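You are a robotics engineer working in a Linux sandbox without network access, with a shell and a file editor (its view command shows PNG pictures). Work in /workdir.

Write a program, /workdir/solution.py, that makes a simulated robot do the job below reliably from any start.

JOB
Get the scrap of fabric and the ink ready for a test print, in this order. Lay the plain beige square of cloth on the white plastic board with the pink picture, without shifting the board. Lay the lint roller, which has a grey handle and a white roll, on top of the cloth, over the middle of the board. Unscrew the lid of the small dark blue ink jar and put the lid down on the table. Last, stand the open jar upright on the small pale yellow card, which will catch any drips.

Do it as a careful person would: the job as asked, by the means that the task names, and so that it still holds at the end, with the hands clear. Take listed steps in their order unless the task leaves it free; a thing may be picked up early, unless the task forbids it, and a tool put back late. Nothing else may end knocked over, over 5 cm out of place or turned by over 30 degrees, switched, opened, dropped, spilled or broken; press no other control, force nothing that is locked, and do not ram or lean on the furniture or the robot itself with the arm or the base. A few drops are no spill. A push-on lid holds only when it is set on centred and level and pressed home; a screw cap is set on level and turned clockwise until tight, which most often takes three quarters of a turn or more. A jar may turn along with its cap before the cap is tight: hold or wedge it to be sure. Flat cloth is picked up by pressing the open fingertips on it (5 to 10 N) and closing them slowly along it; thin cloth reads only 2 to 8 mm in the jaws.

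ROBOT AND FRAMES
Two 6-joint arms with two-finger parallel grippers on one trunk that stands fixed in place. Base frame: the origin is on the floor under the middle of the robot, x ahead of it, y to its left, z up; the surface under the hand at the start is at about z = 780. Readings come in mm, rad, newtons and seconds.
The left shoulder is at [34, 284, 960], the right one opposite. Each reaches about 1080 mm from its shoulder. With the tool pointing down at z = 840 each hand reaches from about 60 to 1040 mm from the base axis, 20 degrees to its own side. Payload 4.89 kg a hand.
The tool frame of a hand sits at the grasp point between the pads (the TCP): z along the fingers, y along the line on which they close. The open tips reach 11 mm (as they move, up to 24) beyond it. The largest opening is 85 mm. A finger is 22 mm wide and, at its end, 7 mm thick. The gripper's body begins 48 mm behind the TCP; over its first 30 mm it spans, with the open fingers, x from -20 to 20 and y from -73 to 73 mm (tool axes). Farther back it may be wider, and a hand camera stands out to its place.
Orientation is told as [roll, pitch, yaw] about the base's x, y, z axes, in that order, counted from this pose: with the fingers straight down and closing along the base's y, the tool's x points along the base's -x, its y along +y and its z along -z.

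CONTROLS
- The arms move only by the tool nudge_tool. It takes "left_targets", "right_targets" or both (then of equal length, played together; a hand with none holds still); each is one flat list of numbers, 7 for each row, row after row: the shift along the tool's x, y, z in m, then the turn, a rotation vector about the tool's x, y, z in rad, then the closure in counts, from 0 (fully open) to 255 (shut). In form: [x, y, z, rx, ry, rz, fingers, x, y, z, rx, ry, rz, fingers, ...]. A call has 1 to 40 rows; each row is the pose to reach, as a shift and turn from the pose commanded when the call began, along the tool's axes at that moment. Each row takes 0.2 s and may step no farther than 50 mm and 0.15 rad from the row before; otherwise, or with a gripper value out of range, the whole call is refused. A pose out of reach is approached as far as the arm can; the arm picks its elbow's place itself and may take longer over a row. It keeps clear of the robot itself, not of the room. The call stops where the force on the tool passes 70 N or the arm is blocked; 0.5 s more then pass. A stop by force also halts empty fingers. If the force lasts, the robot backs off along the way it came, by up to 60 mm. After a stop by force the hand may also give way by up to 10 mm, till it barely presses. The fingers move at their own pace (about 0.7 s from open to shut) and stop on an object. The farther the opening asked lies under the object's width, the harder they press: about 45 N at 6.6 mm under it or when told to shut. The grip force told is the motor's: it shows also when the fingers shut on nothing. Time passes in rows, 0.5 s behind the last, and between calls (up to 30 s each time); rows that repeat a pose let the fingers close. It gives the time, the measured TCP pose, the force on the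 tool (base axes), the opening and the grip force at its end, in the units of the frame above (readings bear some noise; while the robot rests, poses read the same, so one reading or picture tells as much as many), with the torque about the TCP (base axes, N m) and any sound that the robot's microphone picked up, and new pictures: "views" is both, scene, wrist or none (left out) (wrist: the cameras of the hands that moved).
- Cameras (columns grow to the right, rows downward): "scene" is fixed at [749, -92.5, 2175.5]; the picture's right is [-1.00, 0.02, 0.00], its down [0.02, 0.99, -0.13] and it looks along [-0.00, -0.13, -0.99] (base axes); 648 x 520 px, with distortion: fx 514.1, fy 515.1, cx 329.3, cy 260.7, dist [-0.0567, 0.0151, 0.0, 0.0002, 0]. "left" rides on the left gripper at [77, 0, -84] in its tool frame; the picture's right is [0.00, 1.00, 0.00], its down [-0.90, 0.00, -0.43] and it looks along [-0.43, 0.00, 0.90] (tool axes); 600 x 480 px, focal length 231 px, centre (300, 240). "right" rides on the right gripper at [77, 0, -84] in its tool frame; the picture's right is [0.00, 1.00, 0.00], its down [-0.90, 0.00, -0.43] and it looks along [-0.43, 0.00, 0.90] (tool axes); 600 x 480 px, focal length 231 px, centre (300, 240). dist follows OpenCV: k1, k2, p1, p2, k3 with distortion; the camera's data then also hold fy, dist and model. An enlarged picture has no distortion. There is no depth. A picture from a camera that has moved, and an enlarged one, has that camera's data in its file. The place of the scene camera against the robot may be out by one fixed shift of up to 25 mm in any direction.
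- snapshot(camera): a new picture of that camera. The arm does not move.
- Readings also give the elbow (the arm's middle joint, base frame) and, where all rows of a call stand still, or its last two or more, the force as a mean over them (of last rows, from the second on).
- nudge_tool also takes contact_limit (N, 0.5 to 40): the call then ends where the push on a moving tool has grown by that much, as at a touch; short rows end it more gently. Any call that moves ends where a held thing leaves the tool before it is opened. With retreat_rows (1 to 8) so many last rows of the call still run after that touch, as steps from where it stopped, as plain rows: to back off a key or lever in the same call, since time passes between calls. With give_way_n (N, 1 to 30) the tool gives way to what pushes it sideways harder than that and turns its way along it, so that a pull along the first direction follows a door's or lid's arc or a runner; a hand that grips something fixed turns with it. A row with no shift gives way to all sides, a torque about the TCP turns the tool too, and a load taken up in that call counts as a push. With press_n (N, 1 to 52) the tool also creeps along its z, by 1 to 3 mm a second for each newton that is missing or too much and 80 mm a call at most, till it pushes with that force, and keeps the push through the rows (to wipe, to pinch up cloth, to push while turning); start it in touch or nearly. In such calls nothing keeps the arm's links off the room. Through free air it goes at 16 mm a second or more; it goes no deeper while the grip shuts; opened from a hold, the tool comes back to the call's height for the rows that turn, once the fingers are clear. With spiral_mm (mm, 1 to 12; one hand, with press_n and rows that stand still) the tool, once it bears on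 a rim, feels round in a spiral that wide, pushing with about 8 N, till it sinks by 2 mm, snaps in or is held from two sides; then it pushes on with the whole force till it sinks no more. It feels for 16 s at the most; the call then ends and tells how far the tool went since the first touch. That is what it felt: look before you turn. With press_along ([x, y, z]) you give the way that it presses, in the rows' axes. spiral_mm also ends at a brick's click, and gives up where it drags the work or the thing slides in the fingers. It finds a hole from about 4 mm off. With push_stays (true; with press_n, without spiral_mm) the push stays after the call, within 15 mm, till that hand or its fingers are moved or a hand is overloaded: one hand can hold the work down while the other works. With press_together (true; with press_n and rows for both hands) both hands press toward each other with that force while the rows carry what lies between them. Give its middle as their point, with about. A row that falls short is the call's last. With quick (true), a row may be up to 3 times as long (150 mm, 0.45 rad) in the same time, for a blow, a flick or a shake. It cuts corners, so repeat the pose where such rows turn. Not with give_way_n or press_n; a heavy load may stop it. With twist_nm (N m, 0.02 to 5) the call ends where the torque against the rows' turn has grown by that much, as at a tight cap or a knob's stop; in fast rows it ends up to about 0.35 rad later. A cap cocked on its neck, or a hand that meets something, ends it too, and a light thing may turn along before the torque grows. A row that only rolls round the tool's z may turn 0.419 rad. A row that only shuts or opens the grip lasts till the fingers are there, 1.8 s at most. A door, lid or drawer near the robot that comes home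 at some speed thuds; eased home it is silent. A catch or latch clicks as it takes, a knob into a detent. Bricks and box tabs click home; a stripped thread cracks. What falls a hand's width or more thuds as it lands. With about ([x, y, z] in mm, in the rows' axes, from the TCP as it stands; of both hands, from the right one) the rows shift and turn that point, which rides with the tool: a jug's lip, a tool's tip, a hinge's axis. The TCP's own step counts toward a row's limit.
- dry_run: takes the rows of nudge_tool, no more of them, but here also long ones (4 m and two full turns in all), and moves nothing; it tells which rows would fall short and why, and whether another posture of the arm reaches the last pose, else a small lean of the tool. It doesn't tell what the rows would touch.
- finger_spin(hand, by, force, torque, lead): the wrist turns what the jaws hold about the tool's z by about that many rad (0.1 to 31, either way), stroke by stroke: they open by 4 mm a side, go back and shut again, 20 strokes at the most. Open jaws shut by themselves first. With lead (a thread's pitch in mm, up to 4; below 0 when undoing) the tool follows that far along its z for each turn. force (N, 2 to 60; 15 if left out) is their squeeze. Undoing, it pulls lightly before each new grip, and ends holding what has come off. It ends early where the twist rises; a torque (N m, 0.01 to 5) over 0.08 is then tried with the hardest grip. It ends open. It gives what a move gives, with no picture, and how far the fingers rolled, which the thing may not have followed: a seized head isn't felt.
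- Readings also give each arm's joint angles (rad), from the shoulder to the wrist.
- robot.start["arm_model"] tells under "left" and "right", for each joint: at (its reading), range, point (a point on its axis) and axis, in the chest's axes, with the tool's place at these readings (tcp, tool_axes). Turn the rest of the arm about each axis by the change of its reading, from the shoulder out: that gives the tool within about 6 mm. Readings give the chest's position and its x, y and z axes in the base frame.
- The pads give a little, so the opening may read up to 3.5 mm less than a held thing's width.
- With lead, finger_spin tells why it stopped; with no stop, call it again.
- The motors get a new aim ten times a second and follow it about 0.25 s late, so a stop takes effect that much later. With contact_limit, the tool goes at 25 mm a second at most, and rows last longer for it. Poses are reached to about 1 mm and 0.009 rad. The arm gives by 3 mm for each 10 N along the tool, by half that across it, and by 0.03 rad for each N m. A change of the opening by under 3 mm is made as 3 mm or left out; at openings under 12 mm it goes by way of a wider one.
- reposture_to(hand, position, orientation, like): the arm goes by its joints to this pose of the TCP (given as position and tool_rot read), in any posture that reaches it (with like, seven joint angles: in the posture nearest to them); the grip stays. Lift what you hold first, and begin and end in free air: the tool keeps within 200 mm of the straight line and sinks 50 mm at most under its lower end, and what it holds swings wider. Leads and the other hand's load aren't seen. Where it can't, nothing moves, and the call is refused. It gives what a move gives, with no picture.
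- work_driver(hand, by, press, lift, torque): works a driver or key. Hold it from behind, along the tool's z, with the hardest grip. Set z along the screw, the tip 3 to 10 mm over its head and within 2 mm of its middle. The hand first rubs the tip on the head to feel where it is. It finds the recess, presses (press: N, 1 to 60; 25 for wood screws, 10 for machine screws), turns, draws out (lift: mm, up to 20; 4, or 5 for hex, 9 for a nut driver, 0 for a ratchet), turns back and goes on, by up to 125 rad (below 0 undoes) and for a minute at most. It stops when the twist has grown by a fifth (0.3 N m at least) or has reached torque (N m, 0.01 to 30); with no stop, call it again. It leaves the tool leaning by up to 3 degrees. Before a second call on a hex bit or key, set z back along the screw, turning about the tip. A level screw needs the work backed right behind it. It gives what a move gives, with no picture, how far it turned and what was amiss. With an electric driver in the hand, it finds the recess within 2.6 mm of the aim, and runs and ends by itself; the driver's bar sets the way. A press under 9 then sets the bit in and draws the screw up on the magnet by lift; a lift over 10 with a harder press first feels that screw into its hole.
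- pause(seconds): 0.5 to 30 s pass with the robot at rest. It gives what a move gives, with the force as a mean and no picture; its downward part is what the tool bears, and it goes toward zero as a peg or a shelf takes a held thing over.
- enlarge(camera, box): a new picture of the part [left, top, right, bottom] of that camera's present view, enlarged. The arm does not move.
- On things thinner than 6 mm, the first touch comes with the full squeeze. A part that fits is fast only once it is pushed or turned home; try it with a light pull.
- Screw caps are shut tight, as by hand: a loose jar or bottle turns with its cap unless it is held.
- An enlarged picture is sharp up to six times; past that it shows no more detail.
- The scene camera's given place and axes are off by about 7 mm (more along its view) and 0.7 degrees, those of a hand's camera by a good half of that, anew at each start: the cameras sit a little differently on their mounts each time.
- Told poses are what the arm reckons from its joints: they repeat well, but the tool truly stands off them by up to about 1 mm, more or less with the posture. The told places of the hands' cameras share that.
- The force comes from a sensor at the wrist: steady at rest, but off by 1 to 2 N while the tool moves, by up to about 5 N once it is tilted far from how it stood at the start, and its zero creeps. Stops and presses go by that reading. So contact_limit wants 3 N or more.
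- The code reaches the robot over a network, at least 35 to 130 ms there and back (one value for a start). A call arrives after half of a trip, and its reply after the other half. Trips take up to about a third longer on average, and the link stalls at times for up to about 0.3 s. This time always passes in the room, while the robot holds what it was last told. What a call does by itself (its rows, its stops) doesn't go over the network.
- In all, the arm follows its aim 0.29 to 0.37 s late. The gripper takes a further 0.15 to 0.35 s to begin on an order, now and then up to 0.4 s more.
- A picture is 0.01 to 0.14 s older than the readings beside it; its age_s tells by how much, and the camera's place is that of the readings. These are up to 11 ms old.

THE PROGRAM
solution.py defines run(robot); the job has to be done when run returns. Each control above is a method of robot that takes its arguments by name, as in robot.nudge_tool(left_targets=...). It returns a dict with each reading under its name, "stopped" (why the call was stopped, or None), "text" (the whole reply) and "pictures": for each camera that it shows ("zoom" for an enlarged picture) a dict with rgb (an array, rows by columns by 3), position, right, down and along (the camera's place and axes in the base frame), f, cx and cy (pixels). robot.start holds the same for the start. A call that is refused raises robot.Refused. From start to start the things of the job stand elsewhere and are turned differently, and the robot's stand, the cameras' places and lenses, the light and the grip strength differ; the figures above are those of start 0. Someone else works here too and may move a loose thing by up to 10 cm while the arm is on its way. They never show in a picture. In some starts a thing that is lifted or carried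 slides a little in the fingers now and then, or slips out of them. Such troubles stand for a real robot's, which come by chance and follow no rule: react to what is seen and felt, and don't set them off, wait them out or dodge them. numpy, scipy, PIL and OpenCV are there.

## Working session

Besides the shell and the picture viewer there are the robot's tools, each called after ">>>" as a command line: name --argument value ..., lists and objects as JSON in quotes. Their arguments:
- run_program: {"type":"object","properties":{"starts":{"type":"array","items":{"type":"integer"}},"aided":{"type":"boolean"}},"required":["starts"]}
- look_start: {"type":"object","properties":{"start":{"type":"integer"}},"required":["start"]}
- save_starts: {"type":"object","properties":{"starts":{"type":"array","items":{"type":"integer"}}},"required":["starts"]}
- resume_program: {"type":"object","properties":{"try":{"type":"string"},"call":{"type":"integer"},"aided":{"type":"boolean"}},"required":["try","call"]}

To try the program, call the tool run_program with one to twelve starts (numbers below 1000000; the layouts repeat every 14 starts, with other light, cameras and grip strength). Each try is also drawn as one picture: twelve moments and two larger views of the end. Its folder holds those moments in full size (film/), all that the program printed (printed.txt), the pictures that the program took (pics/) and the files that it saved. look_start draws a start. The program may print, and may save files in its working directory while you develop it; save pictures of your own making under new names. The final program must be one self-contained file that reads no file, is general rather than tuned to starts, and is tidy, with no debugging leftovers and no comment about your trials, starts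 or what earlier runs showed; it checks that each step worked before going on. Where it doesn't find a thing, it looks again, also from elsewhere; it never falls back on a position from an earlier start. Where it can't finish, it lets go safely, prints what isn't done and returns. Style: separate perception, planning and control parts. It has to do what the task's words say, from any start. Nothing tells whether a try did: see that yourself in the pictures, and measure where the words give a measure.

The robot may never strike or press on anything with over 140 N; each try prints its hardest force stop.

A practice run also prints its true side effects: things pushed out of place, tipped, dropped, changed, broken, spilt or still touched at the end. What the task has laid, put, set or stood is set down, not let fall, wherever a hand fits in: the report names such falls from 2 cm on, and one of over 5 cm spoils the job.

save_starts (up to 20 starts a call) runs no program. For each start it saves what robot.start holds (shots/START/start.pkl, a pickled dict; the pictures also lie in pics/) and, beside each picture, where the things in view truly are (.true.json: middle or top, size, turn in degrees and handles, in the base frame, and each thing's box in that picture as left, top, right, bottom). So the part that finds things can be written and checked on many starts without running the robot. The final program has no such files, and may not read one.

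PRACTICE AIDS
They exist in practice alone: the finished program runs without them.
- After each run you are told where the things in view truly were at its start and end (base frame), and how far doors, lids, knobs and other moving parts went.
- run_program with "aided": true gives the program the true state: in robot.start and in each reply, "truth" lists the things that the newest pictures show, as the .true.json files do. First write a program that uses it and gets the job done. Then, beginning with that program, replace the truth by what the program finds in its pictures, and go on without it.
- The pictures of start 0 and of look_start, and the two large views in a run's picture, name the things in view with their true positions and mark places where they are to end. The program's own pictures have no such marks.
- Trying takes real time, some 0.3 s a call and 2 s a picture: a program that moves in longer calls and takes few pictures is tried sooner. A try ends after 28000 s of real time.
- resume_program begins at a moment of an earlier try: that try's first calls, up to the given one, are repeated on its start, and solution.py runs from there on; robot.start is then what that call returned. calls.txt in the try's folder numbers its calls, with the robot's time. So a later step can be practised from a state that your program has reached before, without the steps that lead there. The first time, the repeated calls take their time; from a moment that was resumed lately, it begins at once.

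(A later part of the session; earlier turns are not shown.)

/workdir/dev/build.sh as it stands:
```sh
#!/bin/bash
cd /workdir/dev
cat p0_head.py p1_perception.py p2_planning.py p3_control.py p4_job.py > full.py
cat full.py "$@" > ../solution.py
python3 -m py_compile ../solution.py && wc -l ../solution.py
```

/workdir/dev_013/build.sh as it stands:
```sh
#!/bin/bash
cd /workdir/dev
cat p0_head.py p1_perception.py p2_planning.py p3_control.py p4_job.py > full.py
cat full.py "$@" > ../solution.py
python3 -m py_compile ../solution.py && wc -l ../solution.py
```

```bash
cd /workdir/dev && ls && ./build.sh && wc -l ../solution.py && cat p0_head.py p1_perception.py
```

```text
build.sh
dbg.py
e1.py
e2.py
e3.py
e4.py
e5.py
e6.py
ed.py
fault.py
full.py
lg.sh
mont.py
p0_head.py
p1_perception.py
p2_planning.py
p3_control.py
p4_job.py
stats.py
stats2.py
t_clut.py
t_eval.py
t_perc.py
t_plan.py
t_reg.py
t_run.py
t_sum.py
util.py
x.py
x1.py
xlib.py
1216 ../solution.py
1216 ../solution.py
"""Get the cloth, the lint roller and the ink jar ready for a test print.

The parts are geometry, perception, planning, control and the job itself.
Lengths are in mm, angles in rad, and places are in the robot's base frame.
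"""
from contextlib import suppress
from dataclasses import dataclass, replace
from itertools import product

import cv2
import numpy as np
from scipy.spatial.transform import Rotation

HANDS = ("left", "right")
UP = np.array([0.0, 0.0, 1.0])
DEG = np.pi / 180

TABLE_Z = 780.0
CLOTH_SIDE = 303.0
BOARD_SIZE, BOARD_THICKNESS = (408.0, 287.0), 2.0
CARD_SIZE = (150.0, 105.0)
ROLLER_LENGTH, ROLL_LENGTH, ROLL_RADIUS, HANDLE_RADIUS = 217.0, 104.0, 25.5, 12.5
JAR_RADIUS, JAR_SHOULDER, JAR_HEIGHT = 31.0, 58.0, 81.0
LID_RADIUS, LID_HEIGHT = 26.3, 14.0

OPEN, SHUT, EMPTY = 85.0, 0.0, 1.2
GRIP_WIDTHS = {"cloth": (EMPTY, 12.0), "roller": (12.0, 60.0), "jar": (55.0, 68.0), "lid": (46.0, 58.0)}
FINGERTIP, PALM = 22.0, 48.0
CAMERA_MOUNT = np.array([77.0, 0.0, -84.0])


class Setback(Exception):
    """A step did not go as planned and has to be begun again."""


# ---------------------------------------------------------------- geometry

def above(point, z):
    return np.array([point[0], point[1], z], float)


def heading(angle):
    return np.array([np.cos(angle), np.sin(angle), 0.0])


def bearing(vector):
    return np.arctan2(vector[1], vector[0])


def flat_distance(a, b):
    return np.hypot(a[0] - b[0], a[1] - b[1])


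def wrap(angle, period=2 * np.pi):
    return (angle + period / 2) % period - period / 2


def turn(vector):
    return Rotation.from_rotvec(vector).as_matrix()


@dataclass(frozen=True)
class Pose:
    """A tool pose. With no pitch and roll the fingers point down and close square to `yaw`."""
    point: np.ndarray
    yaw: float = 0.0
    pitch: float = 0.0
    roll: float = 0.0

    @classmethod
    def read(cls, reply, hand):
        roll, pitch, yaw = reply[f"{hand}_tool_rot"]
        return cls(np.array(reply[f"{hand}_position"], float), yaw, pitch, roll)

    @property
    def axes(self):
        return Rotation.from_euler("xyz", [self.roll, self.pitch, self.yaw]).as_matrix() * [-1, 1, -1]

    def shifted(self, offset):
        return replace(self, point=self.point + offset)

    def at_height(self, z):
        return replace(self, point=above(self.point, z))

    def backed(self, distance):
        return self.shifted(-distance * self.axes[:, 2])

    def toward(self, other, share):
        return Pose(*(mine + (theirs - mine) * share for mine, theirs in zip(vars(self).values(), vars(other).values())))


class ArmModel:
    """Where the links of one arm are, and which tool poses it can take."""
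    STRETCH_MARGIN = 12.0
    ROLL_MARGIN = 8 * DEG

    def __init__(self, start, hand):
        model = start["arm_model"][hand]
        self.hand = hand
        self.at = np.array(model["at"])
        self.points = np.array(model["point"]) @ np.array(start["chest axes"]) + start["chest position"]
        self.axes = np.array(model["axis"]) @ np.array(start["chest axes"])
        self.base = self.points[0]
        across = self.axes[1]
        in_plane = self.points - np.outer((self.points - self.base) @ across, across)
        self.offset = (self.points[5] - self.base) @ across
        self.length = np.linalg.norm(in_plane[3] - self.base) + np.linalg.norm(in_plane[4] - in_plane[3])
        to_tcp = np.subtract(model["tcp"], model["point"][5])
        self.wrist_link, self.tool_length = abs(to_tcp @ model["axis"][5]), abs(to_tcp @ model["axis"][6])
        self.roll_limit = model["range"][6][1]

    def joints(self, reply):
        """The joints' places, from the base to the flange."""
        changes = np.array(reply[f"{self.hand}_joint angles"]) - self.at
        points = self.points.copy()
        for k in reversed(range(len(points))):
            points[k:] = (points[k:] - points[k]) @ turn(self.axes[k] * changes[k]).T + points[k]
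        return points

    def posture(self, pose):
        """How far the arm stretches for this pose, and the last joint's angle."""
        axes = pose.axes
        wrist = pose.point - self.tool_length * axes[:, 2] - self.base
        swing = bearing(wrist) - np.arcsin(np.clip(self.offset / np.hypot(*wrist[:2]), -1, 1))
        across = heading(swing + np.pi / 2)
        link = np.cross(axes[:, 2], across)
        link /= np.linalg.norm(link)
        stretch = np.linalg.norm(wrist - self.wrist_link * link - self.offset * across)
        upright_roll = swing - pose.yaw
        return stretch, upright_roll + wrap(np.arctan2(axes[:, 1] @ link, -axes[:, 0] @ link) - upright_roll)

    def drawn_in(self, pose):
        """The pose itself, or one nearer to the shoulder if it is out of reach."""
        for _ in range(3):
            excess = self.posture(pose)[0] - self.length + self.STRETCH_MARGIN
            pose = pose.shifted(-max(excess, 0.0) * heading(bearing(pose.point - self.base)))
        return pose

    def reaches(self, *poses):
        return all(stretch < self.length - self.STRETCH_MARGIN and abs(roll) < self.roll_limit - self.ROLL_MARGIN
                   for stretch, roll in map(self.posture, poses))


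# -------------------------------------------------------------- perception

TABLE_MIDDLE, TABLE_REACH = np.array([800.0, -70.0, 0.0]), 560.0
WORK_AREA = (280.0, -700.0, 1300.0, 560.0)


@dataclass(frozen=True)
class Thing:
    """Something found on the table; `fit` is 1 where the pictures match it wholly."""
    centre: np.ndarray
    yaw: float = 0.0
    fit: float = 0.0
    seen: float = 0.0


def ramp(value, zero, one):
    return np.clip((value - zero) / (one - zero), 0, 1)


class Picture:
    """A camera picture, with the parts that the robot hides and the colour of the table in it."""

    def __init__(self, camera, reply, models):
        self.camera = camera
        self.data = reply["pictures"][camera]
        self.position = np.asarray(self.data["position"], float)
        self.rgb = cv2.GaussianBlur(np.asarray(self.data["rgb"], np.float32), (0, 0), 0.7)
        self.clear = np.ones(self.rgb.shape[:2], np.uint8)
        for hand in HANDS:
            pose = Pose.read(reply, hand)
            if hand == camera:
                self._hide_own_gripper(pose, reply[f"{hand}_width"])
            else:
                self._hide_arm(pose, models[hand].joints(reply))
        self.table_colour = self._table_colour()

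    def project(self, points):
        """Pixel places of points, and their depths."""
        data = self.data
        rays = np.asarray(points, float) - self.position
        depth = rays @ data["along"]
        x, y = (rays @ data[axis] / np.maximum(depth, 1.0) for axis in ("right", "down"))
        k1, k2, p1, p2, k3 = data.get("dist", np.zeros(5))
        r2 = np.minimum(x * x + y * y, 4.0)
        gain = 1 + r2 * (k1 + r2 * (k2 + r2 * k3))
        x, y = (x * gain + 2 * p1 * x * y + p2 * (r2 + 2 * x * x), y * gain + 2 * p2 * x * y + p1 * (r2 + 2 * y * y))
        pixels = np.stack([data["cx"] + data["f"] * x, data["cy"] + data.get("fy", data["f"]) * y], -1)
        return np.clip(pixels - 0.5, -1e4, 1e4), depth

    def sample(self, points):
        """Colours at a grid of points, and how well each is seen (0 where it is not)."""
        pixels, depth = self.project(points)
        pixels = pixels.astype(np.float32)
        colours = cv2.remap(self.rgb, pixels, None, cv2.INTER_LINEAR, borderMode=cv2.BORDER_REPLICATE)
        clear = cv2.remap(self.clear, pixels, None, cv2.INTER_NEAREST) * (depth > 1)
        rays = self.position - points
        distance = np.linalg.norm(rays, axis=-1)
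        steepness = rays[..., 2] / distance
        return colours, (clear * (steepness > 0.35) * steepness * self.data["f"] / distance).astype(np.float32)

    def _hide_arm(self, pose, joints):
        along, out = pose.axes[:, 2], pose.axes[:, 1]
        wrist = joints[-1] - 100 * along
        chain = [joints[0], joints[1], joints[3], joints[4], joints[5], wrist, joints[-1]]
        links = [(a, b, 80.0) for a, b in zip(chain[:-2], chain[1:-1])]
        links += [(wrist, pose.point - 80 * along, 55.0), (joints[-1], pose.point + pose.axes @ CAMERA_MOUNT, 35.0)]
        links += [(pose.point - 70 * along + 40 * side * out, pose.point + 10 * along + 35 * side * out, 38.0)
                  for side in (-1, 1)]
        for start, end, radius in links:
            pixels, depths = self.project(np.linspace(start, end, 14))
            for pixel, depth in zip(pixels, depths):
                if depth > radius:
                    slant = 1 + np.sum((pixel - [self.data["cx"], self.data["cy"]]) ** 2) / self.data["f"] ** 2
                    size = self.data["f"] * (radius + 12) / depth * np.sqrt(min(slant, 3.0))
                    cv2.circle(self.clear, tuple(int(v) for v in pixel), int(size), 0, -1)

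    def _hide_own_gripper(self, pose, opening):
        half = opening / 2
        blocks = [((half - 3, half + 13), (-22, 27), 14), ((half - 14, half + 34), (-50, -8), 22),
                  ((0, 78), (-80, -44), 24)]
        for (ys, zs, thickness), side in product(blocks, (-1, 1)):
            corners = np.array([(x, side * y, z) for x, y, z in product((-thickness, thickness), ys, zs)])
            pixels, _ = self.project(pose.point + corners @ pose.axes.T)
            cv2.fillConvexPoly(self.clear, cv2.convexHull(pixels.astype(np.int32)), 0)

    def _table_colour(self):
        """The bare table is the mottled part of the picture."""
        colours, quality = self.sample(grid(WORK_AREA, 4.0, TABLE_Z))
        level = np.log(colours.mean(-1) + 10)
        detail = np.abs(level - cv2.medianBlur(level, 5))
        mottle = ramp(cv2.medianBlur(detail, 5), 0.008, 0.025) * (quality > 0)
        table = colours[mottle > 0.5] if np.sum(mottle > 0.5) > 50 else self.rgb.reshape(-1, 3)
        return np.maximum(np.median(table, axis=0), 1.0)


def grid(area, cell, z):
    """Points of a level grid; x runs along its columns and y down its rows."""
    x, y = np.meshgrid(np.arange(area[0], area[2], cell), np.arange(area[1], area[3], cell))
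    return np.stack([x, y, np.full_like(x, z)], -1)


def surroundings(centre, radius):
    return centre[0] - radius, centre[1] - radius, centre[0] + radius, centre[1] + radius


def colour_classes(colours, table_colour):
    """How much each colour belongs to each class, judged against the table's colour."""
    red, green, blue = np.moveaxis(np.log((colours + 4) / (table_colour + 4)), -1, 0)
    yellowness, redness, level = green - blue, red - green, np.exp(green)
    glare = ramp(colours[..., 1], 244, 253)
    bright = np.maximum(ramp(level, 1.3, 1.6), glare)
    neutral = ramp(yellowness, -0.055, -0.105)
    washed_out = ramp(colours[..., 2], 225, 245) * glare
    pink = ramp(redness, 0.03, 0.12) * ramp(np.exp(red), 1.4, 1.7) * ramp(yellowness, 0.0, -0.1)
    magenta = ramp(redness, 0.6, 0.9)
    white = np.maximum(ramp(level, 1.5, 1.9), glare) * neutral
    ink = ramp(-yellowness, 0.35, 0.55) * ramp(redness, 0.0, -0.15)
    dark = np.maximum(ink, ramp(yellowness, -0.05, -0.11) * ramp(level, 1.15, 0.95) * ramp(redness, 0.2, 0.1))
    grey = ramp(yellowness, -0.06, -0.12) * ramp(level, 0.8, 1.0) * ramp(level, 2.3, 2.0) * (1 - pink) * (1 - glare)
    wood = ramp(redness, 0.08, 0.14) * ramp(yellowness, 0.06, 0.14)
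    return {
        "beige": bright * (1 - neutral) * ramp(redness, 0.12, 0.06) * ramp(yellowness, 0.25, 0.15),
        "yellow": bright * np.maximum(ramp(yellowness, -0.06, 0.0), 0.7 * washed_out),
        "board": np.maximum(white, pink) * (1 - magenta),
        "white": np.maximum(ramp(white * (1 - pink), 0.1, 0.7), 0.5 * grey),
        "grey": grey,
        "dark": dark,
        "ink": ink,
        "bright": bright,
        "solid": np.maximum.reduce([dark, grey * ramp(level, 1.95, 1.8), wood]),
    }


class TopView:
    """Pictures merged into maps of the colour classes on a level plane."""

    def __init__(self, pictures, area, cell, height=0.0):
        self.cell = cell
        self.points = grid(area, cell, TABLE_Z + height)
        samples = [(picture, *picture.sample(self.points)) for picture in pictures]
        total = sum(quality ** 4 for _, _, quality in samples)
        self.known = (total > 0).astype(np.float32)
        self.maps = {}
        for picture, colours, quality in samples:
            share = quality ** 4 / np.maximum(total, 1e-20)
            for name, value in colour_classes(colours, picture.table_colour).items():
                self.maps[name] = self.maps.get(name, 0) + (share * value).astype(np.float32)

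    def distance_to(self, place):
        return np.linalg.norm(self.points[..., :2] - place[:2], axis=-1)

    def blots(self, name, margin):
        """The broad areas of a colour class, with their gaps closed and a margin round them."""
        area = (self.maps[name] > 0.5).astype(np.uint8)
        for growth in np.array([-6.0, 6.0 + 45.0, margin - 45.0]) / self.cell:
            distance = cv2.distanceTransform(1 - area if growth > 0 else area, cv2.DIST_L2, 5)
            area = (distance <= growth if growth > 0 else distance > -growth).astype(np.uint8)
        return area.astype(np.float32)


@dataclass(frozen=True)
class Shape:
    """What a thing looks like.

    Each part is (colour class, corners of a convex body in the thing's own frame, width of a rim free of that class);
    a part with no class may have any colour.
    It is matched on the level plane at `height`, and looks the same after a turn by `period` (0 if it is round).
    What may lie on it is told as (colour class, width of the shadow round that).
    """
    parts: tuple
    period: float = 0.0
    height: float = 0.0
    covered_by: tuple = ()

    @property
    def is_flat(self):
        return self.height < 5.0

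    def outlines(self, yaw, eye):
        """The parts' outlines on the plane, as seen from `eye`, which is told from the thing's foot."""
        for _, corners, _ in self.parts:
            corners = corners @ turn(UP * yaw).T
            spread = (eye[2] - self.height) / np.maximum(eye[2] - corners[:, 2:], eye[2] / 3)
            yield cv2.convexHull((eye[:2] + (corners[:, :2] - eye[:2]) * spread).astype(np.float32))[:, 0]

    def radius(self, yaws, eye):
        return 16.0 + max(np.linalg.norm(outline, axis=1).max() for yaw in yaws for outline in self.outlines(yaw, eye))

    def stencils(self, yaw, eye, cell, radius):
        """For each part its colour class, its inside and its rim; a part hides those listed after it."""
        half = int(np.ceil(radius / cell))
        free = np.ones((2 * half + 1,) * 2, np.float32)
        for (name, _, rim), outline in zip(self.parts, self.outlines(yaw, eye)):
            corners = [np.round((outline / cell + half) * 16).astype(np.int32)]
            inside = cv2.fillPoly(np.zeros(free.shape, np.uint8), corners, 255, cv2.LINE_AA, 4)
            around = cv2.polylines(inside.copy(), corners, True, 255, max(1, int(2 * rim / cell)), cv2.LINE_AA, 4)
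            if name:
                yield name, free * inside / 255, free * (around.astype(np.float32) - inside) / 255
            free = free * (255 - inside) / 255


def sheet(length, width, z):
    return np.array([(x * length / 2, y * width / 2, z) for x, y in product((-1, 1), repeat=2)])


def standing(*rings):
    """A round body from its (height, radius) rings."""
    return np.array([radius * heading(a) + z * UP for z, radius in rings for a in np.arange(0, 360, 15) * DEG])


def lying(*rings):
    """A round body on the roller's axis, from its (place along the axis, radius) rings."""
    return standing(*rings)[:, ::-1] + ROLL_RADIUS * UP


SHAPES = {
    "cloth": Shape((("beige", sheet(CLOTH_SIDE, CLOTH_SIDE, 1.0), 15.0),), np.pi / 2, 1.0, ("white", 10.0)),
    "board": Shape((("board", sheet(*BOARD_SIZE, BOARD_THICKNESS), 15.0),), np.pi, BOARD_THICKNESS, ("beige", 2.0)),
    "card": Shape((("yellow", sheet(*CARD_SIZE, 1.0), 15.0),), np.pi, 1.0, ("dark", 20.0)),
    "roller": Shape(((None, lying((0.0, ROLL_RADIUS), (2.0, ROLL_RADIUS)), 0.0),
                     ("white", lying((1.0, ROLL_RADIUS), (1.0 + ROLL_LENGTH, ROLL_RADIUS)), 10.0),
                     ("grey", lying((-108.0, 9.0), (-65.0, HANDLE_RADIUS), (0.0, 10.0)), 6.0)), 2 * np.pi, ROLL_RADIUS),
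    "jar": Shape((("dark", standing((0.0, JAR_RADIUS), (JAR_SHOULDER, JAR_RADIUS), (JAR_HEIGHT, LID_RADIUS)), 12.0),),
                 0.0, JAR_HEIGHT / 2),
    "lid": Shape((("dark", standing((0.0, LID_RADIUS), (LID_HEIGHT, LID_RADIUS)), 10.0),), 0.0, LID_HEIGHT / 2),
}
OPEN_JAR = replace(SHAPES["jar"], parts=(("dark", standing((0.0, 28.5), (55.0, 28.5), (78.0, 23.5)), 12.0),))


def correlate(image, kernel):
    return cv2.filter2D(image, -1, kernel, borderType=cv2.BORDER_CONSTANT)


def match(pictures, shape, near, reach, cell, yaws, ruled_out=()):
    """The best place and turn of a shape within `reach` of `near`."""
    eye = pictures[0].position - above(near, TABLE_Z)
    radius = shape.radius(yaws, eye)
    view = TopView(pictures, surroundings(near, reach + radius), cell, shape.height)
    allowed = np.abs(view.points - near)[..., :2].max(axis=-1) <= reach
    for place in ruled_out:
        allowed &= view.distance_to(place) > 50.0
    telling = view.known * (1 - view.blots(*shape.covered_by)) if shape.covered_by else view.known
    votes = {name: (2 * view.maps[name] - 1) * telling for name, _, _ in shape.parts if name}
    best = None
    for yaw in yaws:
        stencils = list(shape.stencils(yaw, eye, cell, radius))
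        score = sum(correlate(votes[name], inside) - correlate(view.maps[name], rim) for name, inside, rim in stencils)
        spot = np.unravel_index(np.argmax(np.where(allowed, score, -np.inf)), score.shape)
        if best is None or score[spot] > best[0]:
            best = score[spot], spot, yaw, sum(inside for _, inside, _ in stencils)
    score, spot, yaw, footprint = best
    seen = correlate(telling, footprint)[spot]
    return Thing(above(view.points[spot], 0.0), yaw, float(score / max(seen, 1.0)), float(seen / footprint.sum()))


def fits(pictures, shape, near, reach, ruled_out):
    """The likeliest places of a shape: each is searched for coarsely, then refined with its outline from there."""
    size = max(np.linalg.norm(corners[:, :2], axis=1).max() for _, corners, _ in shape.parts)
    cell = float(np.clip(size / 30, 2.0 if reach < 200 else 4.0, 6.0))
    ruled_out = list(ruled_out)

    def turns(middle, spread, step):
        return middle + np.arange(-spread, spread + 1e-3, step) if shape.period else [0.0]

    for _ in range(1 if shape.is_flat else 3):
        thing = match(pictures, shape, near, reach, cell, turns(0.0, shape.period / 2, 5 * DEG), ruled_out)
        ruled_out.append(thing.centre)
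        if not shape.is_flat:
            thing = match(pictures, shape, thing.centre, 30.0, cell, turns(thing.yaw, 20 * DEG, 4 * DEG))
        thing = match(pictures, shape, thing.centre, 3 * cell, cell / 3, turns(thing.yaw, 4 * DEG, 0.8 * DEG))
        yield thing
        if thing.fit * thing.seen > 0.7:
            return


def find(name, pictures, near=TABLE_MIDDLE, reach=TABLE_REACH, ruled_out=(), least_fit=0.5):
    """The named thing as these pictures show it, or None."""
    shapes = [SHAPES[name], OPEN_JAR] if name == "jar" else [SHAPES[name]]
    groups = [pictures] if shapes[0].is_flat else [[picture] for picture in pictures]
    least_seen = 0.12 if name == "board" else 0.3
    things = [thing for group, shape in product(groups, shapes) for thing in fits(group, shape, near, reach, ruled_out)
              if thing.fit > least_fit and thing.seen > least_seen]
    return max(things, key=lambda thing: thing.fit * np.sqrt(thing.seen), default=None)


def jar_is_open(picture, jar):
    """An open jar shows its blue mouth where a shut one shows the grey lid."""
    view = TopView([picture], surroundings(jar.centre, LID_RADIUS), 1.0, JAR_HEIGHT - 2)
    mouth = (view.distance_to(jar.centre) < LID_RADIUS - 7) & (view.known > 0)
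    return mouth.any() and view.maps["ink"][mouth].mean() > 0.4


def cloth_edge(picture, point, outward):
    """How far past `point`, which lies about on the cloth's edge, the cloth really ends."""
    steps, band = np.arange(-35.0, 20.0), np.arange(-8.0, 9.0, 2.0)
    points = above(point, TABLE_Z + 1) + steps[:, None, None] * outward + band[None, :, None] * np.cross(UP, outward)
    colours, quality = picture.sample(points)
    profile = np.log(colours.mean(axis=1) + 4)
    differs = np.abs(profile - np.median(profile[:15], axis=0)).max(axis=1) > 0.16
    edge = np.argmax(differs & (steps > -20))
    return steps[edge] if differs[edge] and steps[edge] > -20 and quality[:edge + 1].all() else 0.0


def patches(pictures, names):
    """The (x, y) points of all patches of these colour classes that are too broad to be paint stains."""
    view = TopView(pictures, WORK_AREA, 4.0)
    marked = cv2.blur(sum(view.maps[name] for name in names), (2, 2)) > 0.6
    broad = cv2.morphologyEx(marked.astype(np.uint8), cv2.MORPH_OPEN, cv2.getStructuringElement(cv2.MORPH_ELLIPSE, (5, 5)))
    return view.points[broad > 0][:, :2]
```

```bash
cd /workdir/dev && cat p2_planning.py p3_control.py
```

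```text
# ---------------------------------------------------------------- planning

YAW_RANGE = 172 * DEG
TRAVEL_Z = TABLE_Z + 160.0
HOVER = 100.0
CLUTTER_HEIGHT = 100.0
LOW_CARRY, HIGH_CARRY = 18.0, CLUTTER_HEIGHT + 15.0
PARKED = {"left": Pose(np.array([400.0, 600.0, 1020.0])), "right": Pose(np.array([400.0, -680.0, 1020.0]))}

PINCH_OPENING, PINCH_INSET, PINCH_SPAN = 50.0, 35.0, CLOTH_SIDE - 62.0
CLOTH_SLACK = 3.5
HANGING_LENGTH = CLOTH_SIDE - PINCH_INSET - PINCH_OPENING / 2
HANGING_Z = TABLE_Z + HANGING_LENGTH + 28.0

ROLLER_AIM, ROLLER_CARRY = 5.0, 85.0

JAR_GRIP_Z = TABLE_Z + 50.0
HOLDER_YAW, HOLDER_PITCH, HOLDER_Z = 80 * DEG, 75 * DEG, TABLE_Z + 35.0
LID_GRIP_Z, FALLEN_LID_GRIP_Z = TABLE_Z + JAR_HEIGHT - LID_HEIGHT + 20.0, TABLE_Z + FINGERTIP + 2.0
STROKE, STROKE_RISE = 60 * DEG, 0.5


def cheapest(options, failure):
    """The plan of the cheapest (cost, plan) option."""
    options = list(options)
    if not options:
        raise Setback(failure)
    return min(options, key=lambda option: option[0])[1]


def distances_to_line(points, start, end):
    start, span = np.asarray(start)[:2], np.subtract(end, start)[:2]
    shares = np.clip((points - start) @ span / max(span @ span, 1e-6), 0, 1)
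    return np.linalg.norm(points - start - shares[:, None] * span, axis=1)


def gap_to_line(points, start, end):
    return distances_to_line(points, start, end).min(initial=np.inf)


def outside_board(points, board, margin=20.0):
    own = (points - board.centre[:2]) @ turn(UP * board.yaw)[:2, :2]
    return points[np.any(np.abs(own) > np.array(BOARD_SIZE) / 2 + margin, axis=1)]


def roller_ends(roller):
    return [roller.centre + side * ROLLER_LENGTH / 2 * heading(roller.yaw) for side in (-1, 1)]


def camera_pose(model, target, distance):
    """A pose from which the hand's camera sees `target` clear of the fingers."""
    outward = bearing(target - model.base)
    for lean in np.arange(0, 60, 10) * DEG:
        pose = Pose(above(target, TABLE_Z), np.clip(outward, -60 * DEG, 60 * DEG), -lean)
        sight = pose.axes @ [-np.sin(6 * DEG), 0.0, np.cos(6 * DEG)]
        pose = pose.shifted(-distance * sight - pose.axes @ CAMERA_MOUNT)
        pose = pose.at_height(max(pose.point[2], TRAVEL_Z))
        if model.reaches(pose):
            return pose
    return None


def carry_height(obstacles, line_from, line_to, room):
    """How far to lift a thing, given as a line, so that it passes all obstacles by `room` or goes over them."""
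    gaps = np.array([distances_to_line(obstacles, *line) for line in np.linspace(line_from, line_to, 25)])
    return LOW_CARRY if np.all(gaps > np.minimum(room, gaps[0] - 3.0)) else HIGH_CARRY


def free_spot(occupied, region, wanted, room, keep_off=()):
    """The spot of `region` (a square) that is nearest to `wanted` and has `room` round it."""
    steps = np.linspace(-1, 1, 21) * (CLOTH_SIDE / 2 - 55.0)
    spots = np.array([region.centre + a * heading(region.yaw) + b * heading(region.yaw + np.pi / 2)
                      for a, b in product(steps, steps)])
    lack = np.array([max(0.0, room - gap_to_line(occupied, spot, spot)) for spot in spots])
    for start, end, gap in keep_off:
        lack += np.maximum(0.0, gap - distances_to_line(spots[:, :2], start, end))
    return spots[np.argmin(np.linalg.norm(spots - above(wanted, 0.0), axis=1) + 20 * lack)]


@dataclass(frozen=True)
class ClothHold:
    """Where two hands hold one edge of the cloth: the point between their fingertips, and the way the edge faces."""
    middle: np.ndarray
    facing: float
    leans: tuple = (0.0, 0.0)
    span: float = PINCH_SPAN

    def pose(self, hand):
        side = 1 if hand == "left" else -1
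        lean = self.leans[HANDS.index(hand)]
        tips = self.middle + side * self.span / 2 * heading(self.facing + np.pi / 2) + 8 * abs(np.sin(lean)) * UP
        return Pose(tips, self.facing - np.pi / 2, -lean).backed(FINGERTIP)

    def poses(self):
        return {hand: self.pose(hand) for hand in HANDS}

    def edge(self):
        return [self.middle + side * CLOTH_SIDE / 2 * heading(self.facing + np.pi / 2) for side in (-1, 1)]

    def moved(self, forward, z):
        return replace(self, middle=above(self.middle + forward * heading(self.facing), z))

    def in_reach(self, models):
        return all(models[hand].reaches(pose) and abs(pose.yaw) < np.pi for hand, pose in self.poses().items())


def edge_facings(yaw):
    """The ways in which those edges of a square face that two hands can take side by side."""
    facings = wrap(yaw + np.arange(4) * np.pi / 2)
    return facings[np.abs(facings) < 75 * DEG]


def lean_pairs():
    return product(np.array([0, 8, 16, 24, -8, -16]) * DEG, repeat=2)


def plan_pinch(models, cloth):
    """The hold with which the cloth is taken up by its far edge."""
    def options():
        for facing, leans in product(edge_facings(cloth.yaw), lean_pairs()):
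            hold = ClothHold(cloth.centre, facing, leans).moved(CLOTH_SIDE / 2 - PINCH_INSET, TABLE_Z)
            if all(stage.in_reach(models) for stage in (hold, hold.moved(0, TABLE_Z + HOVER), lifted(hold))):
                yield abs(facing) + 4 * np.abs(leans).sum(), hold
    return cheapest(options(), "the cloth is out of reach")


def fit_pinch_to_edges(hold, pictures):
    """Move the two pinches to where each hand's picture shows its corner of the cloth."""
    forward, tips = heading(hold.facing), []
    for hand, side in zip(HANDS, (1, -1)):
        outward, margin = side * heading(hold.facing + np.pi / 2), (CLOTH_SIDE - PINCH_SPAN) / 2
        tip = hold.middle + hold.span / 2 * outward
        tips.append(tip + forward * cloth_edge(pictures[hand], tip + PINCH_INSET * forward, forward)
                    + outward * cloth_edge(pictures[hand], tip + margin * outward, outward))
    across = tips[0] - tips[1]
    return replace(hold, middle=np.mean(tips, axis=0), facing=bearing(across) - np.pi / 2, span=np.linalg.norm(across))


def lifted(hold):
    return hold.moved(-HANGING_LENGTH / 2, HANGING_Z)


def draping(hold):
    """The holds that unroll the hanging cloth, given one over the middle of where it is to lie.

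    The hands come down from ahead at the end, so that the short flap beyond the pinch turns outward.
    """
    near_edge = -CLOTH_SIDE / 2 - 7
    last = near_edge + HANGING_LENGTH
    return (hold.moved(near_edge - 13, HANGING_Z), hold.moved(last + 6, TABLE_Z + 33),
            hold.moved(last, TABLE_Z + 10), hold.moved(last, TABLE_Z + 5))


def plan_laying(models, board):
    """The hold over the middle of the place where the cloth is to lie, square to the board."""
    def options():
        for facing, shift, leans in product(edge_facings(board.yaw), (0, -15, 15, -30, 30), lean_pairs()):
            hold = ClothHold(board.centre + shift * heading(board.yaw), facing, leans)
            yield abs(facing) + 4 * np.abs(leans).sum() + abs(shift) / 25, hold
    for _, hold in sorted(options(), key=lambda option: option[0]):
        stages = draping(hold)
        if all(stage.in_reach(models) for stage in (*stages, stages[-1].moved(30, TABLE_Z + 60))):
            return hold
    raise Setback("the board is out of reach")


@dataclass(frozen=True)
class Transfer:
    """A pick and the matching place of one hand."""
    hand: str
    pick: Pose
    place: Pose
    opening: float = OPEN


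def workable(model, pose):
    return abs(pose.yaw) < YAW_RANGE and model.reaches(pose, pose.backed(HOVER), pose.shifted(LOW_CARRY * UP))


def crowding(pose, obstacles):
    """A cost for obstacles close to the open fingers, or under the hand and its camera where these come low."""
    out = 60 * pose.axes[:, 1]
    cost = max(0.0, 45.0 - gap_to_line(obstacles, pose.point - out, pose.point + out)) / 10
    for part in (CAMERA_MOUNT, [0.0, 55.0, -70.0], [0.0, -55.0, -70.0], [0.0, 0.0, -130.0]):
        point = pose.point + pose.axes @ part
        if point[2] < TABLE_Z + CLUTTER_HEIGHT + 20:
            cost += max(0.0, 45.0 - gap_to_line(obstacles, point, point)) / 20
    return cost


def roller_grip(roller, grip, flip, pitch, roll):
    """The pose and opening for a grip at `grip` along the axis, with the tips off the table and the palm off the roll."""
    opening = OPEN if grip > 0 else 2 * HANDLE_RADIUS + 37
    pose = Pose(above(roller.centre + grip * heading(roller.yaw), TABLE_Z + ROLL_RADIUS), wrap(roller.yaw + flip), pitch, roll)
    drops = np.abs(pose.axes[2])
    for_tips = drops @ [11.0, min(opening / 2, 35.0) + 7, FINGERTIP] + 3.0 - ROLL_RADIUS
    for_palm = drops @ [20.0, 0.0, -PALM] + 3.0 + ROLL_RADIUS
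    return pose.backed(max(3.0, for_tips / drops[2], for_palm / drops[2])), opening


def plan_roller(models, roller, target, obstacles):
    """Take the roller by its handle if that is in reach, else by the roll, and keep it level."""
    grips = {-28.0: 0.0, -50.0: 0.3, -75.0: 0.8, 30.0: 1.2, 55.0: 1.2, 82.0: 1.6}
    pitches, rolls = np.array([-20, -10, 0, 10, 20, 28, 35, 42]) * DEG, np.array([0, -12, 12, -22, 22]) * DEG

    def options():
        for hand, (grip, grip_cost), flip, pitch, roll in product(HANDS, grips.items(), (0, np.pi), pitches, rolls):
            pick, opening = roller_grip(roller, grip, flip, pitch, roll)
            if not workable(models[hand], pick):
                continue
            for swing in np.array([0, -30, 30, -60, 60, -90, 90]) * DEG:
                offset = turn(UP * swing) @ (pick.point - roller.centre - ROLLER_AIM * heading(roller.yaw))
                place = replace(pick, point=target + offset + (BOARD_THICKNESS + 1) * UP, yaw=pick.yaw + swing)
                if workable(models[hand], place):
                    cost = grip_cost + 2 * abs(pitch) + 5 * abs(roll) + abs(swing) + 0.1 * abs(pick.yaw)
                    yield cost + crowding(pick, obstacles) + 0.5 * (hand == "left"), Transfer(hand, pick, place, opening)
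                    break
    return cheapest(options(), "the roller is out of reach")


def plan_upright(models, start, goal, z, obstacles, place_yaw=None):
    """Take a round, standing thing from above and set it down upright, with the jaws at `place_yaw` if given."""
    yaws = np.arange(-90, 91, 15) * DEG

    def options():
        for hand, lean in product(HANDS, np.array([0, 8, 16, 24]) * DEG):
            picks, places = ([pose for pose in (Pose(above(point, z), yaw, -lean) for yaw in choices)
                              if workable(models[hand], pose)]
                             for point, choices in ((start, yaws), (goal, yaws if place_yaw is None else [place_yaw])))
            picks, places = ([(crowding(pose, obstacles) + 0.2 * abs(pose.yaw), pose) for pose in poses]
                             for poses in (picks, places))
            for (pick_cost, pick), (place_cost, place) in product(picks, places):
                cost = pick_cost + place_cost + 8 * lean + 0.3 * abs(pick.yaw - place.yaw)
                yield cost + 0.1 * (hand == "left"), Transfer(hand, pick, place)
    return cheapest(options(), "it is out of reach")


def plan_jar_spot(occupied, area):
    return free_spot(occupied, area, area.centre + [30.0, -30.0, 0.0], 90.0)


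def plan_lid_spot(occupied, area, jar_spot, card):
    """A place for the lid, off the jar's way to the card."""
    way = (jar_spot, card.centre if card else jar_spot, 110.0)
    return free_spot(occupied, area, jar_spot + [-90.0, -70.0, 0.0], 55.0, [way])


def holder_pose(centre):
    """The left hand's hold on the jar's body: nearly level, so that the lid stays free from above."""
    return Pose(above(centre, HOLDER_Z), HOLDER_YAW, HOLDER_PITCH).backed(6.0)


# ----------------------------------------------------------------- control

class Arms:
    """Moves, grips and pictures, in terms of poses in the base frame."""
    ROWS_A_CALL = 40

    def __init__(self, robot, models):
        self.robot = robot
        self.models = models
        self.reply = robot.start
        self.aim = {hand: self.pose(hand) for hand in HANDS}
        self.opening = {hand: OPEN for hand in HANDS}

    def pose(self, hand):
        return Pose.read(self.reply, hand)

    def width(self, hand):
        return self.reply[f"{hand}_width"]

    def holds(self, hand, name):
        least, most = GRIP_WIDTHS[name]
        return least < self.width(hand) < most

    def lifting_force(self, hand):
        return self.reply[f"{hand}_ft_force"][2]

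    def picture(self, camera):
        reply = self.robot.snapshot(camera=camera)
        return Picture(camera, {**self.reply, **reply}, self.models)

    def play(self, tracks, **options):
        """Play one list of (pose, opening) for each hand, and tell why it stopped early, if it did."""
        count = max(map(len, tracks.values()))
        tracks = {hand: track + track[-1:] * (count - len(track)) for hand, track in tracks.items()}
        for first in range(0, count, self.ROWS_A_CALL):
            parts = {hand: track[first:first + self.ROWS_A_CALL] for hand, track in tracks.items()}
            targets = {f"{hand}_targets": self._rows(hand, part) for hand, part in parts.items()}
            self.reply = self.robot.nudge_tool(**targets, **options)
            stopped, fell_short = self.reply["stopped"], "out of reach" in self.reply["text"]
            for hand, part in parts.items():
                self._note_aim(hand, *part[-1], stopped or fell_short or "press_n" in options)
            if stopped:
                return stopped
            if fell_short:
                raise Setback("a pose was out of reach")
        return None

    def _note_aim(self, hand, pose, opening, diverted):
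        """Rows count from the commanded pose. A load can leave a hand some mm off it, until its next long move."""
        moved_far = np.linalg.norm(pose.point - self.aim[hand].point) > 10
        self.aim[hand] = self.pose(hand) if diverted or moved_far else pose
        self.opening[hand] = opening

    def _rows(self, hand, track):
        origin = self.aim[hand]
        into_tool = origin.axes.T
        return [float(value) for pose, opening in track for value in (
            *into_tool @ (pose.point - origin.point) / 1000,
            *Rotation.from_matrix(into_tool @ pose.axes).as_rotvec(),
            255 * np.clip(1 - opening / OPEN, 0, 1))]

    def move(self, routes, step=40.0, opening=None, smooth=False, rest=0, **options):
        """Move hands through their lists of poses; lists of equal length keep time with each other."""
        routes = {hand: [self.aim[hand], *route] for hand, route in routes.items()}
        tracks = {hand: [] for hand in routes}
        for leg in range(max(map(len, routes.values())) - 1):
            legs = {hand: route[leg:leg + 2] for hand, route in routes.items() if len(route) > leg + 1}
            rows = max(max(np.linalg.norm(b.point - a.point) / step,
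                           (abs(b.yaw - a.yaw) + abs(b.pitch - a.pitch) + abs(b.roll - a.roll)) / 0.13)
                       for a, b in legs.values())
            shares = np.linspace(0, 1, int(rows * (np.pi / 2 if smooth else 1)) + 2)[1:]
            if smooth:
                shares = (1 - np.cos(np.pi * shares)) / 2
            for hand, (a, b) in legs.items():
                tracks[hand] += [(a.toward(b, share), self.opening[hand] if opening is None else opening)
                                 for share in shares]
        return self.play({hand: track + track[-1:] * rest for hand, track in tracks.items()}, **options)

    def go(self, routes, **options):
        """A move that nothing should stop."""
        stopped = self.move(routes, **options)
        if stopped:
            raise Setback(stopped)

    def travel(self, goals, opening=OPEN):
        """Take empty hands to their goals, over everything that stands on the table."""
        routes = {}
        for hand, goal in goals.items():
            here = self.pose(hand)
            if flat_distance(here.point, goal.point) < 25 and abs(here.yaw - goal.yaw) < 0.3:
                routes[hand] = [goal]
            else:
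                stages = [here.toward(goal, share) for share in np.linspace(0, 1, 7)]
                raised = [stage.at_height(max(stage.point[2], TRAVEL_Z)) for stage in stages]
                routes[hand] = [*map(self.models[hand].drawn_in, raised), goal]
        self.go(routes, step=46.0, opening=opening)

    def park(self, *hands):
        goals = {hand: PARKED[hand] for hand in hands
                 if np.linalg.norm(self.pose(hand).point - PARKED[hand].point) > 30}
        if goals:
            self.travel(goals)

    def set_jaws(self, hands, *openings, **options):
        self.play({hand: [(self.pose(hand), opening) for opening in openings] for hand in hands}, **options)

    def reach_in(self, goals, limit=6.0):
        """Go slowly to where open jaws are to close; touching anything on the way is a setback."""
        if self.move({hand: [goal] for hand, goal in goals.items()}, step=6.0, contact_limit=limit):
            raise Setback("the fingers touched something on their way in")

    def grip(self, hand, name):
        self.set_jaws([hand], SHUT)
        if not self.holds(hand, name):
            raise Setback(f"the {hand} hand closed to {self.width(hand):.0f} mm, which is not the {name}")

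    def touch_down(self, hands, depth):
        """Lower what the hands hold until the table bears it."""
        self.move({hand: [self.pose(hand).shifted(-depth * UP)] for hand in hands}, step=2.5, contact_limit=4.0)

    def release(self, hand, least=0.0):
        """Open the jaws gently and draw the fingers out."""
        width = self.width(hand)
        self.set_jaws([hand], width + 6, min(OPEN, max(width + 24, least)))
        self.withdraw(hand)

    def withdraw(self, hand):
        stages = [self.pose(hand).backed(share * HOVER) for share in (0.25, 0.5, 0.75, 1.0)]
        self.move({hand: [*map(self.models[hand].drawn_in, stages)]}, step=26.0)

    def let_go(self):
        """Set down whatever the hands hold, open them and draw them back."""
        shut = [hand for hand in reversed(HANDS) if self.opening[hand] == SHUT]
        if shut:
            self.set_jaws(shut, SHUT)
        if all(hand in shut and self.holds(hand, "cloth") for hand in HANDS):
            self.touch_down(HANDS, self.pose("left").point[2] - TABLE_Z - FINGERTIP)
        for hand in reversed(HANDS):
            height = self.pose(hand).point[2] - TABLE_Z
            if hand in shut and self.width(hand) > EMPTY:
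                self.touch_down([hand], height - FINGERTIP + 4)
                self.release(hand, PINCH_OPENING)
            elif height < HOVER:
                self.withdraw(hand)
```

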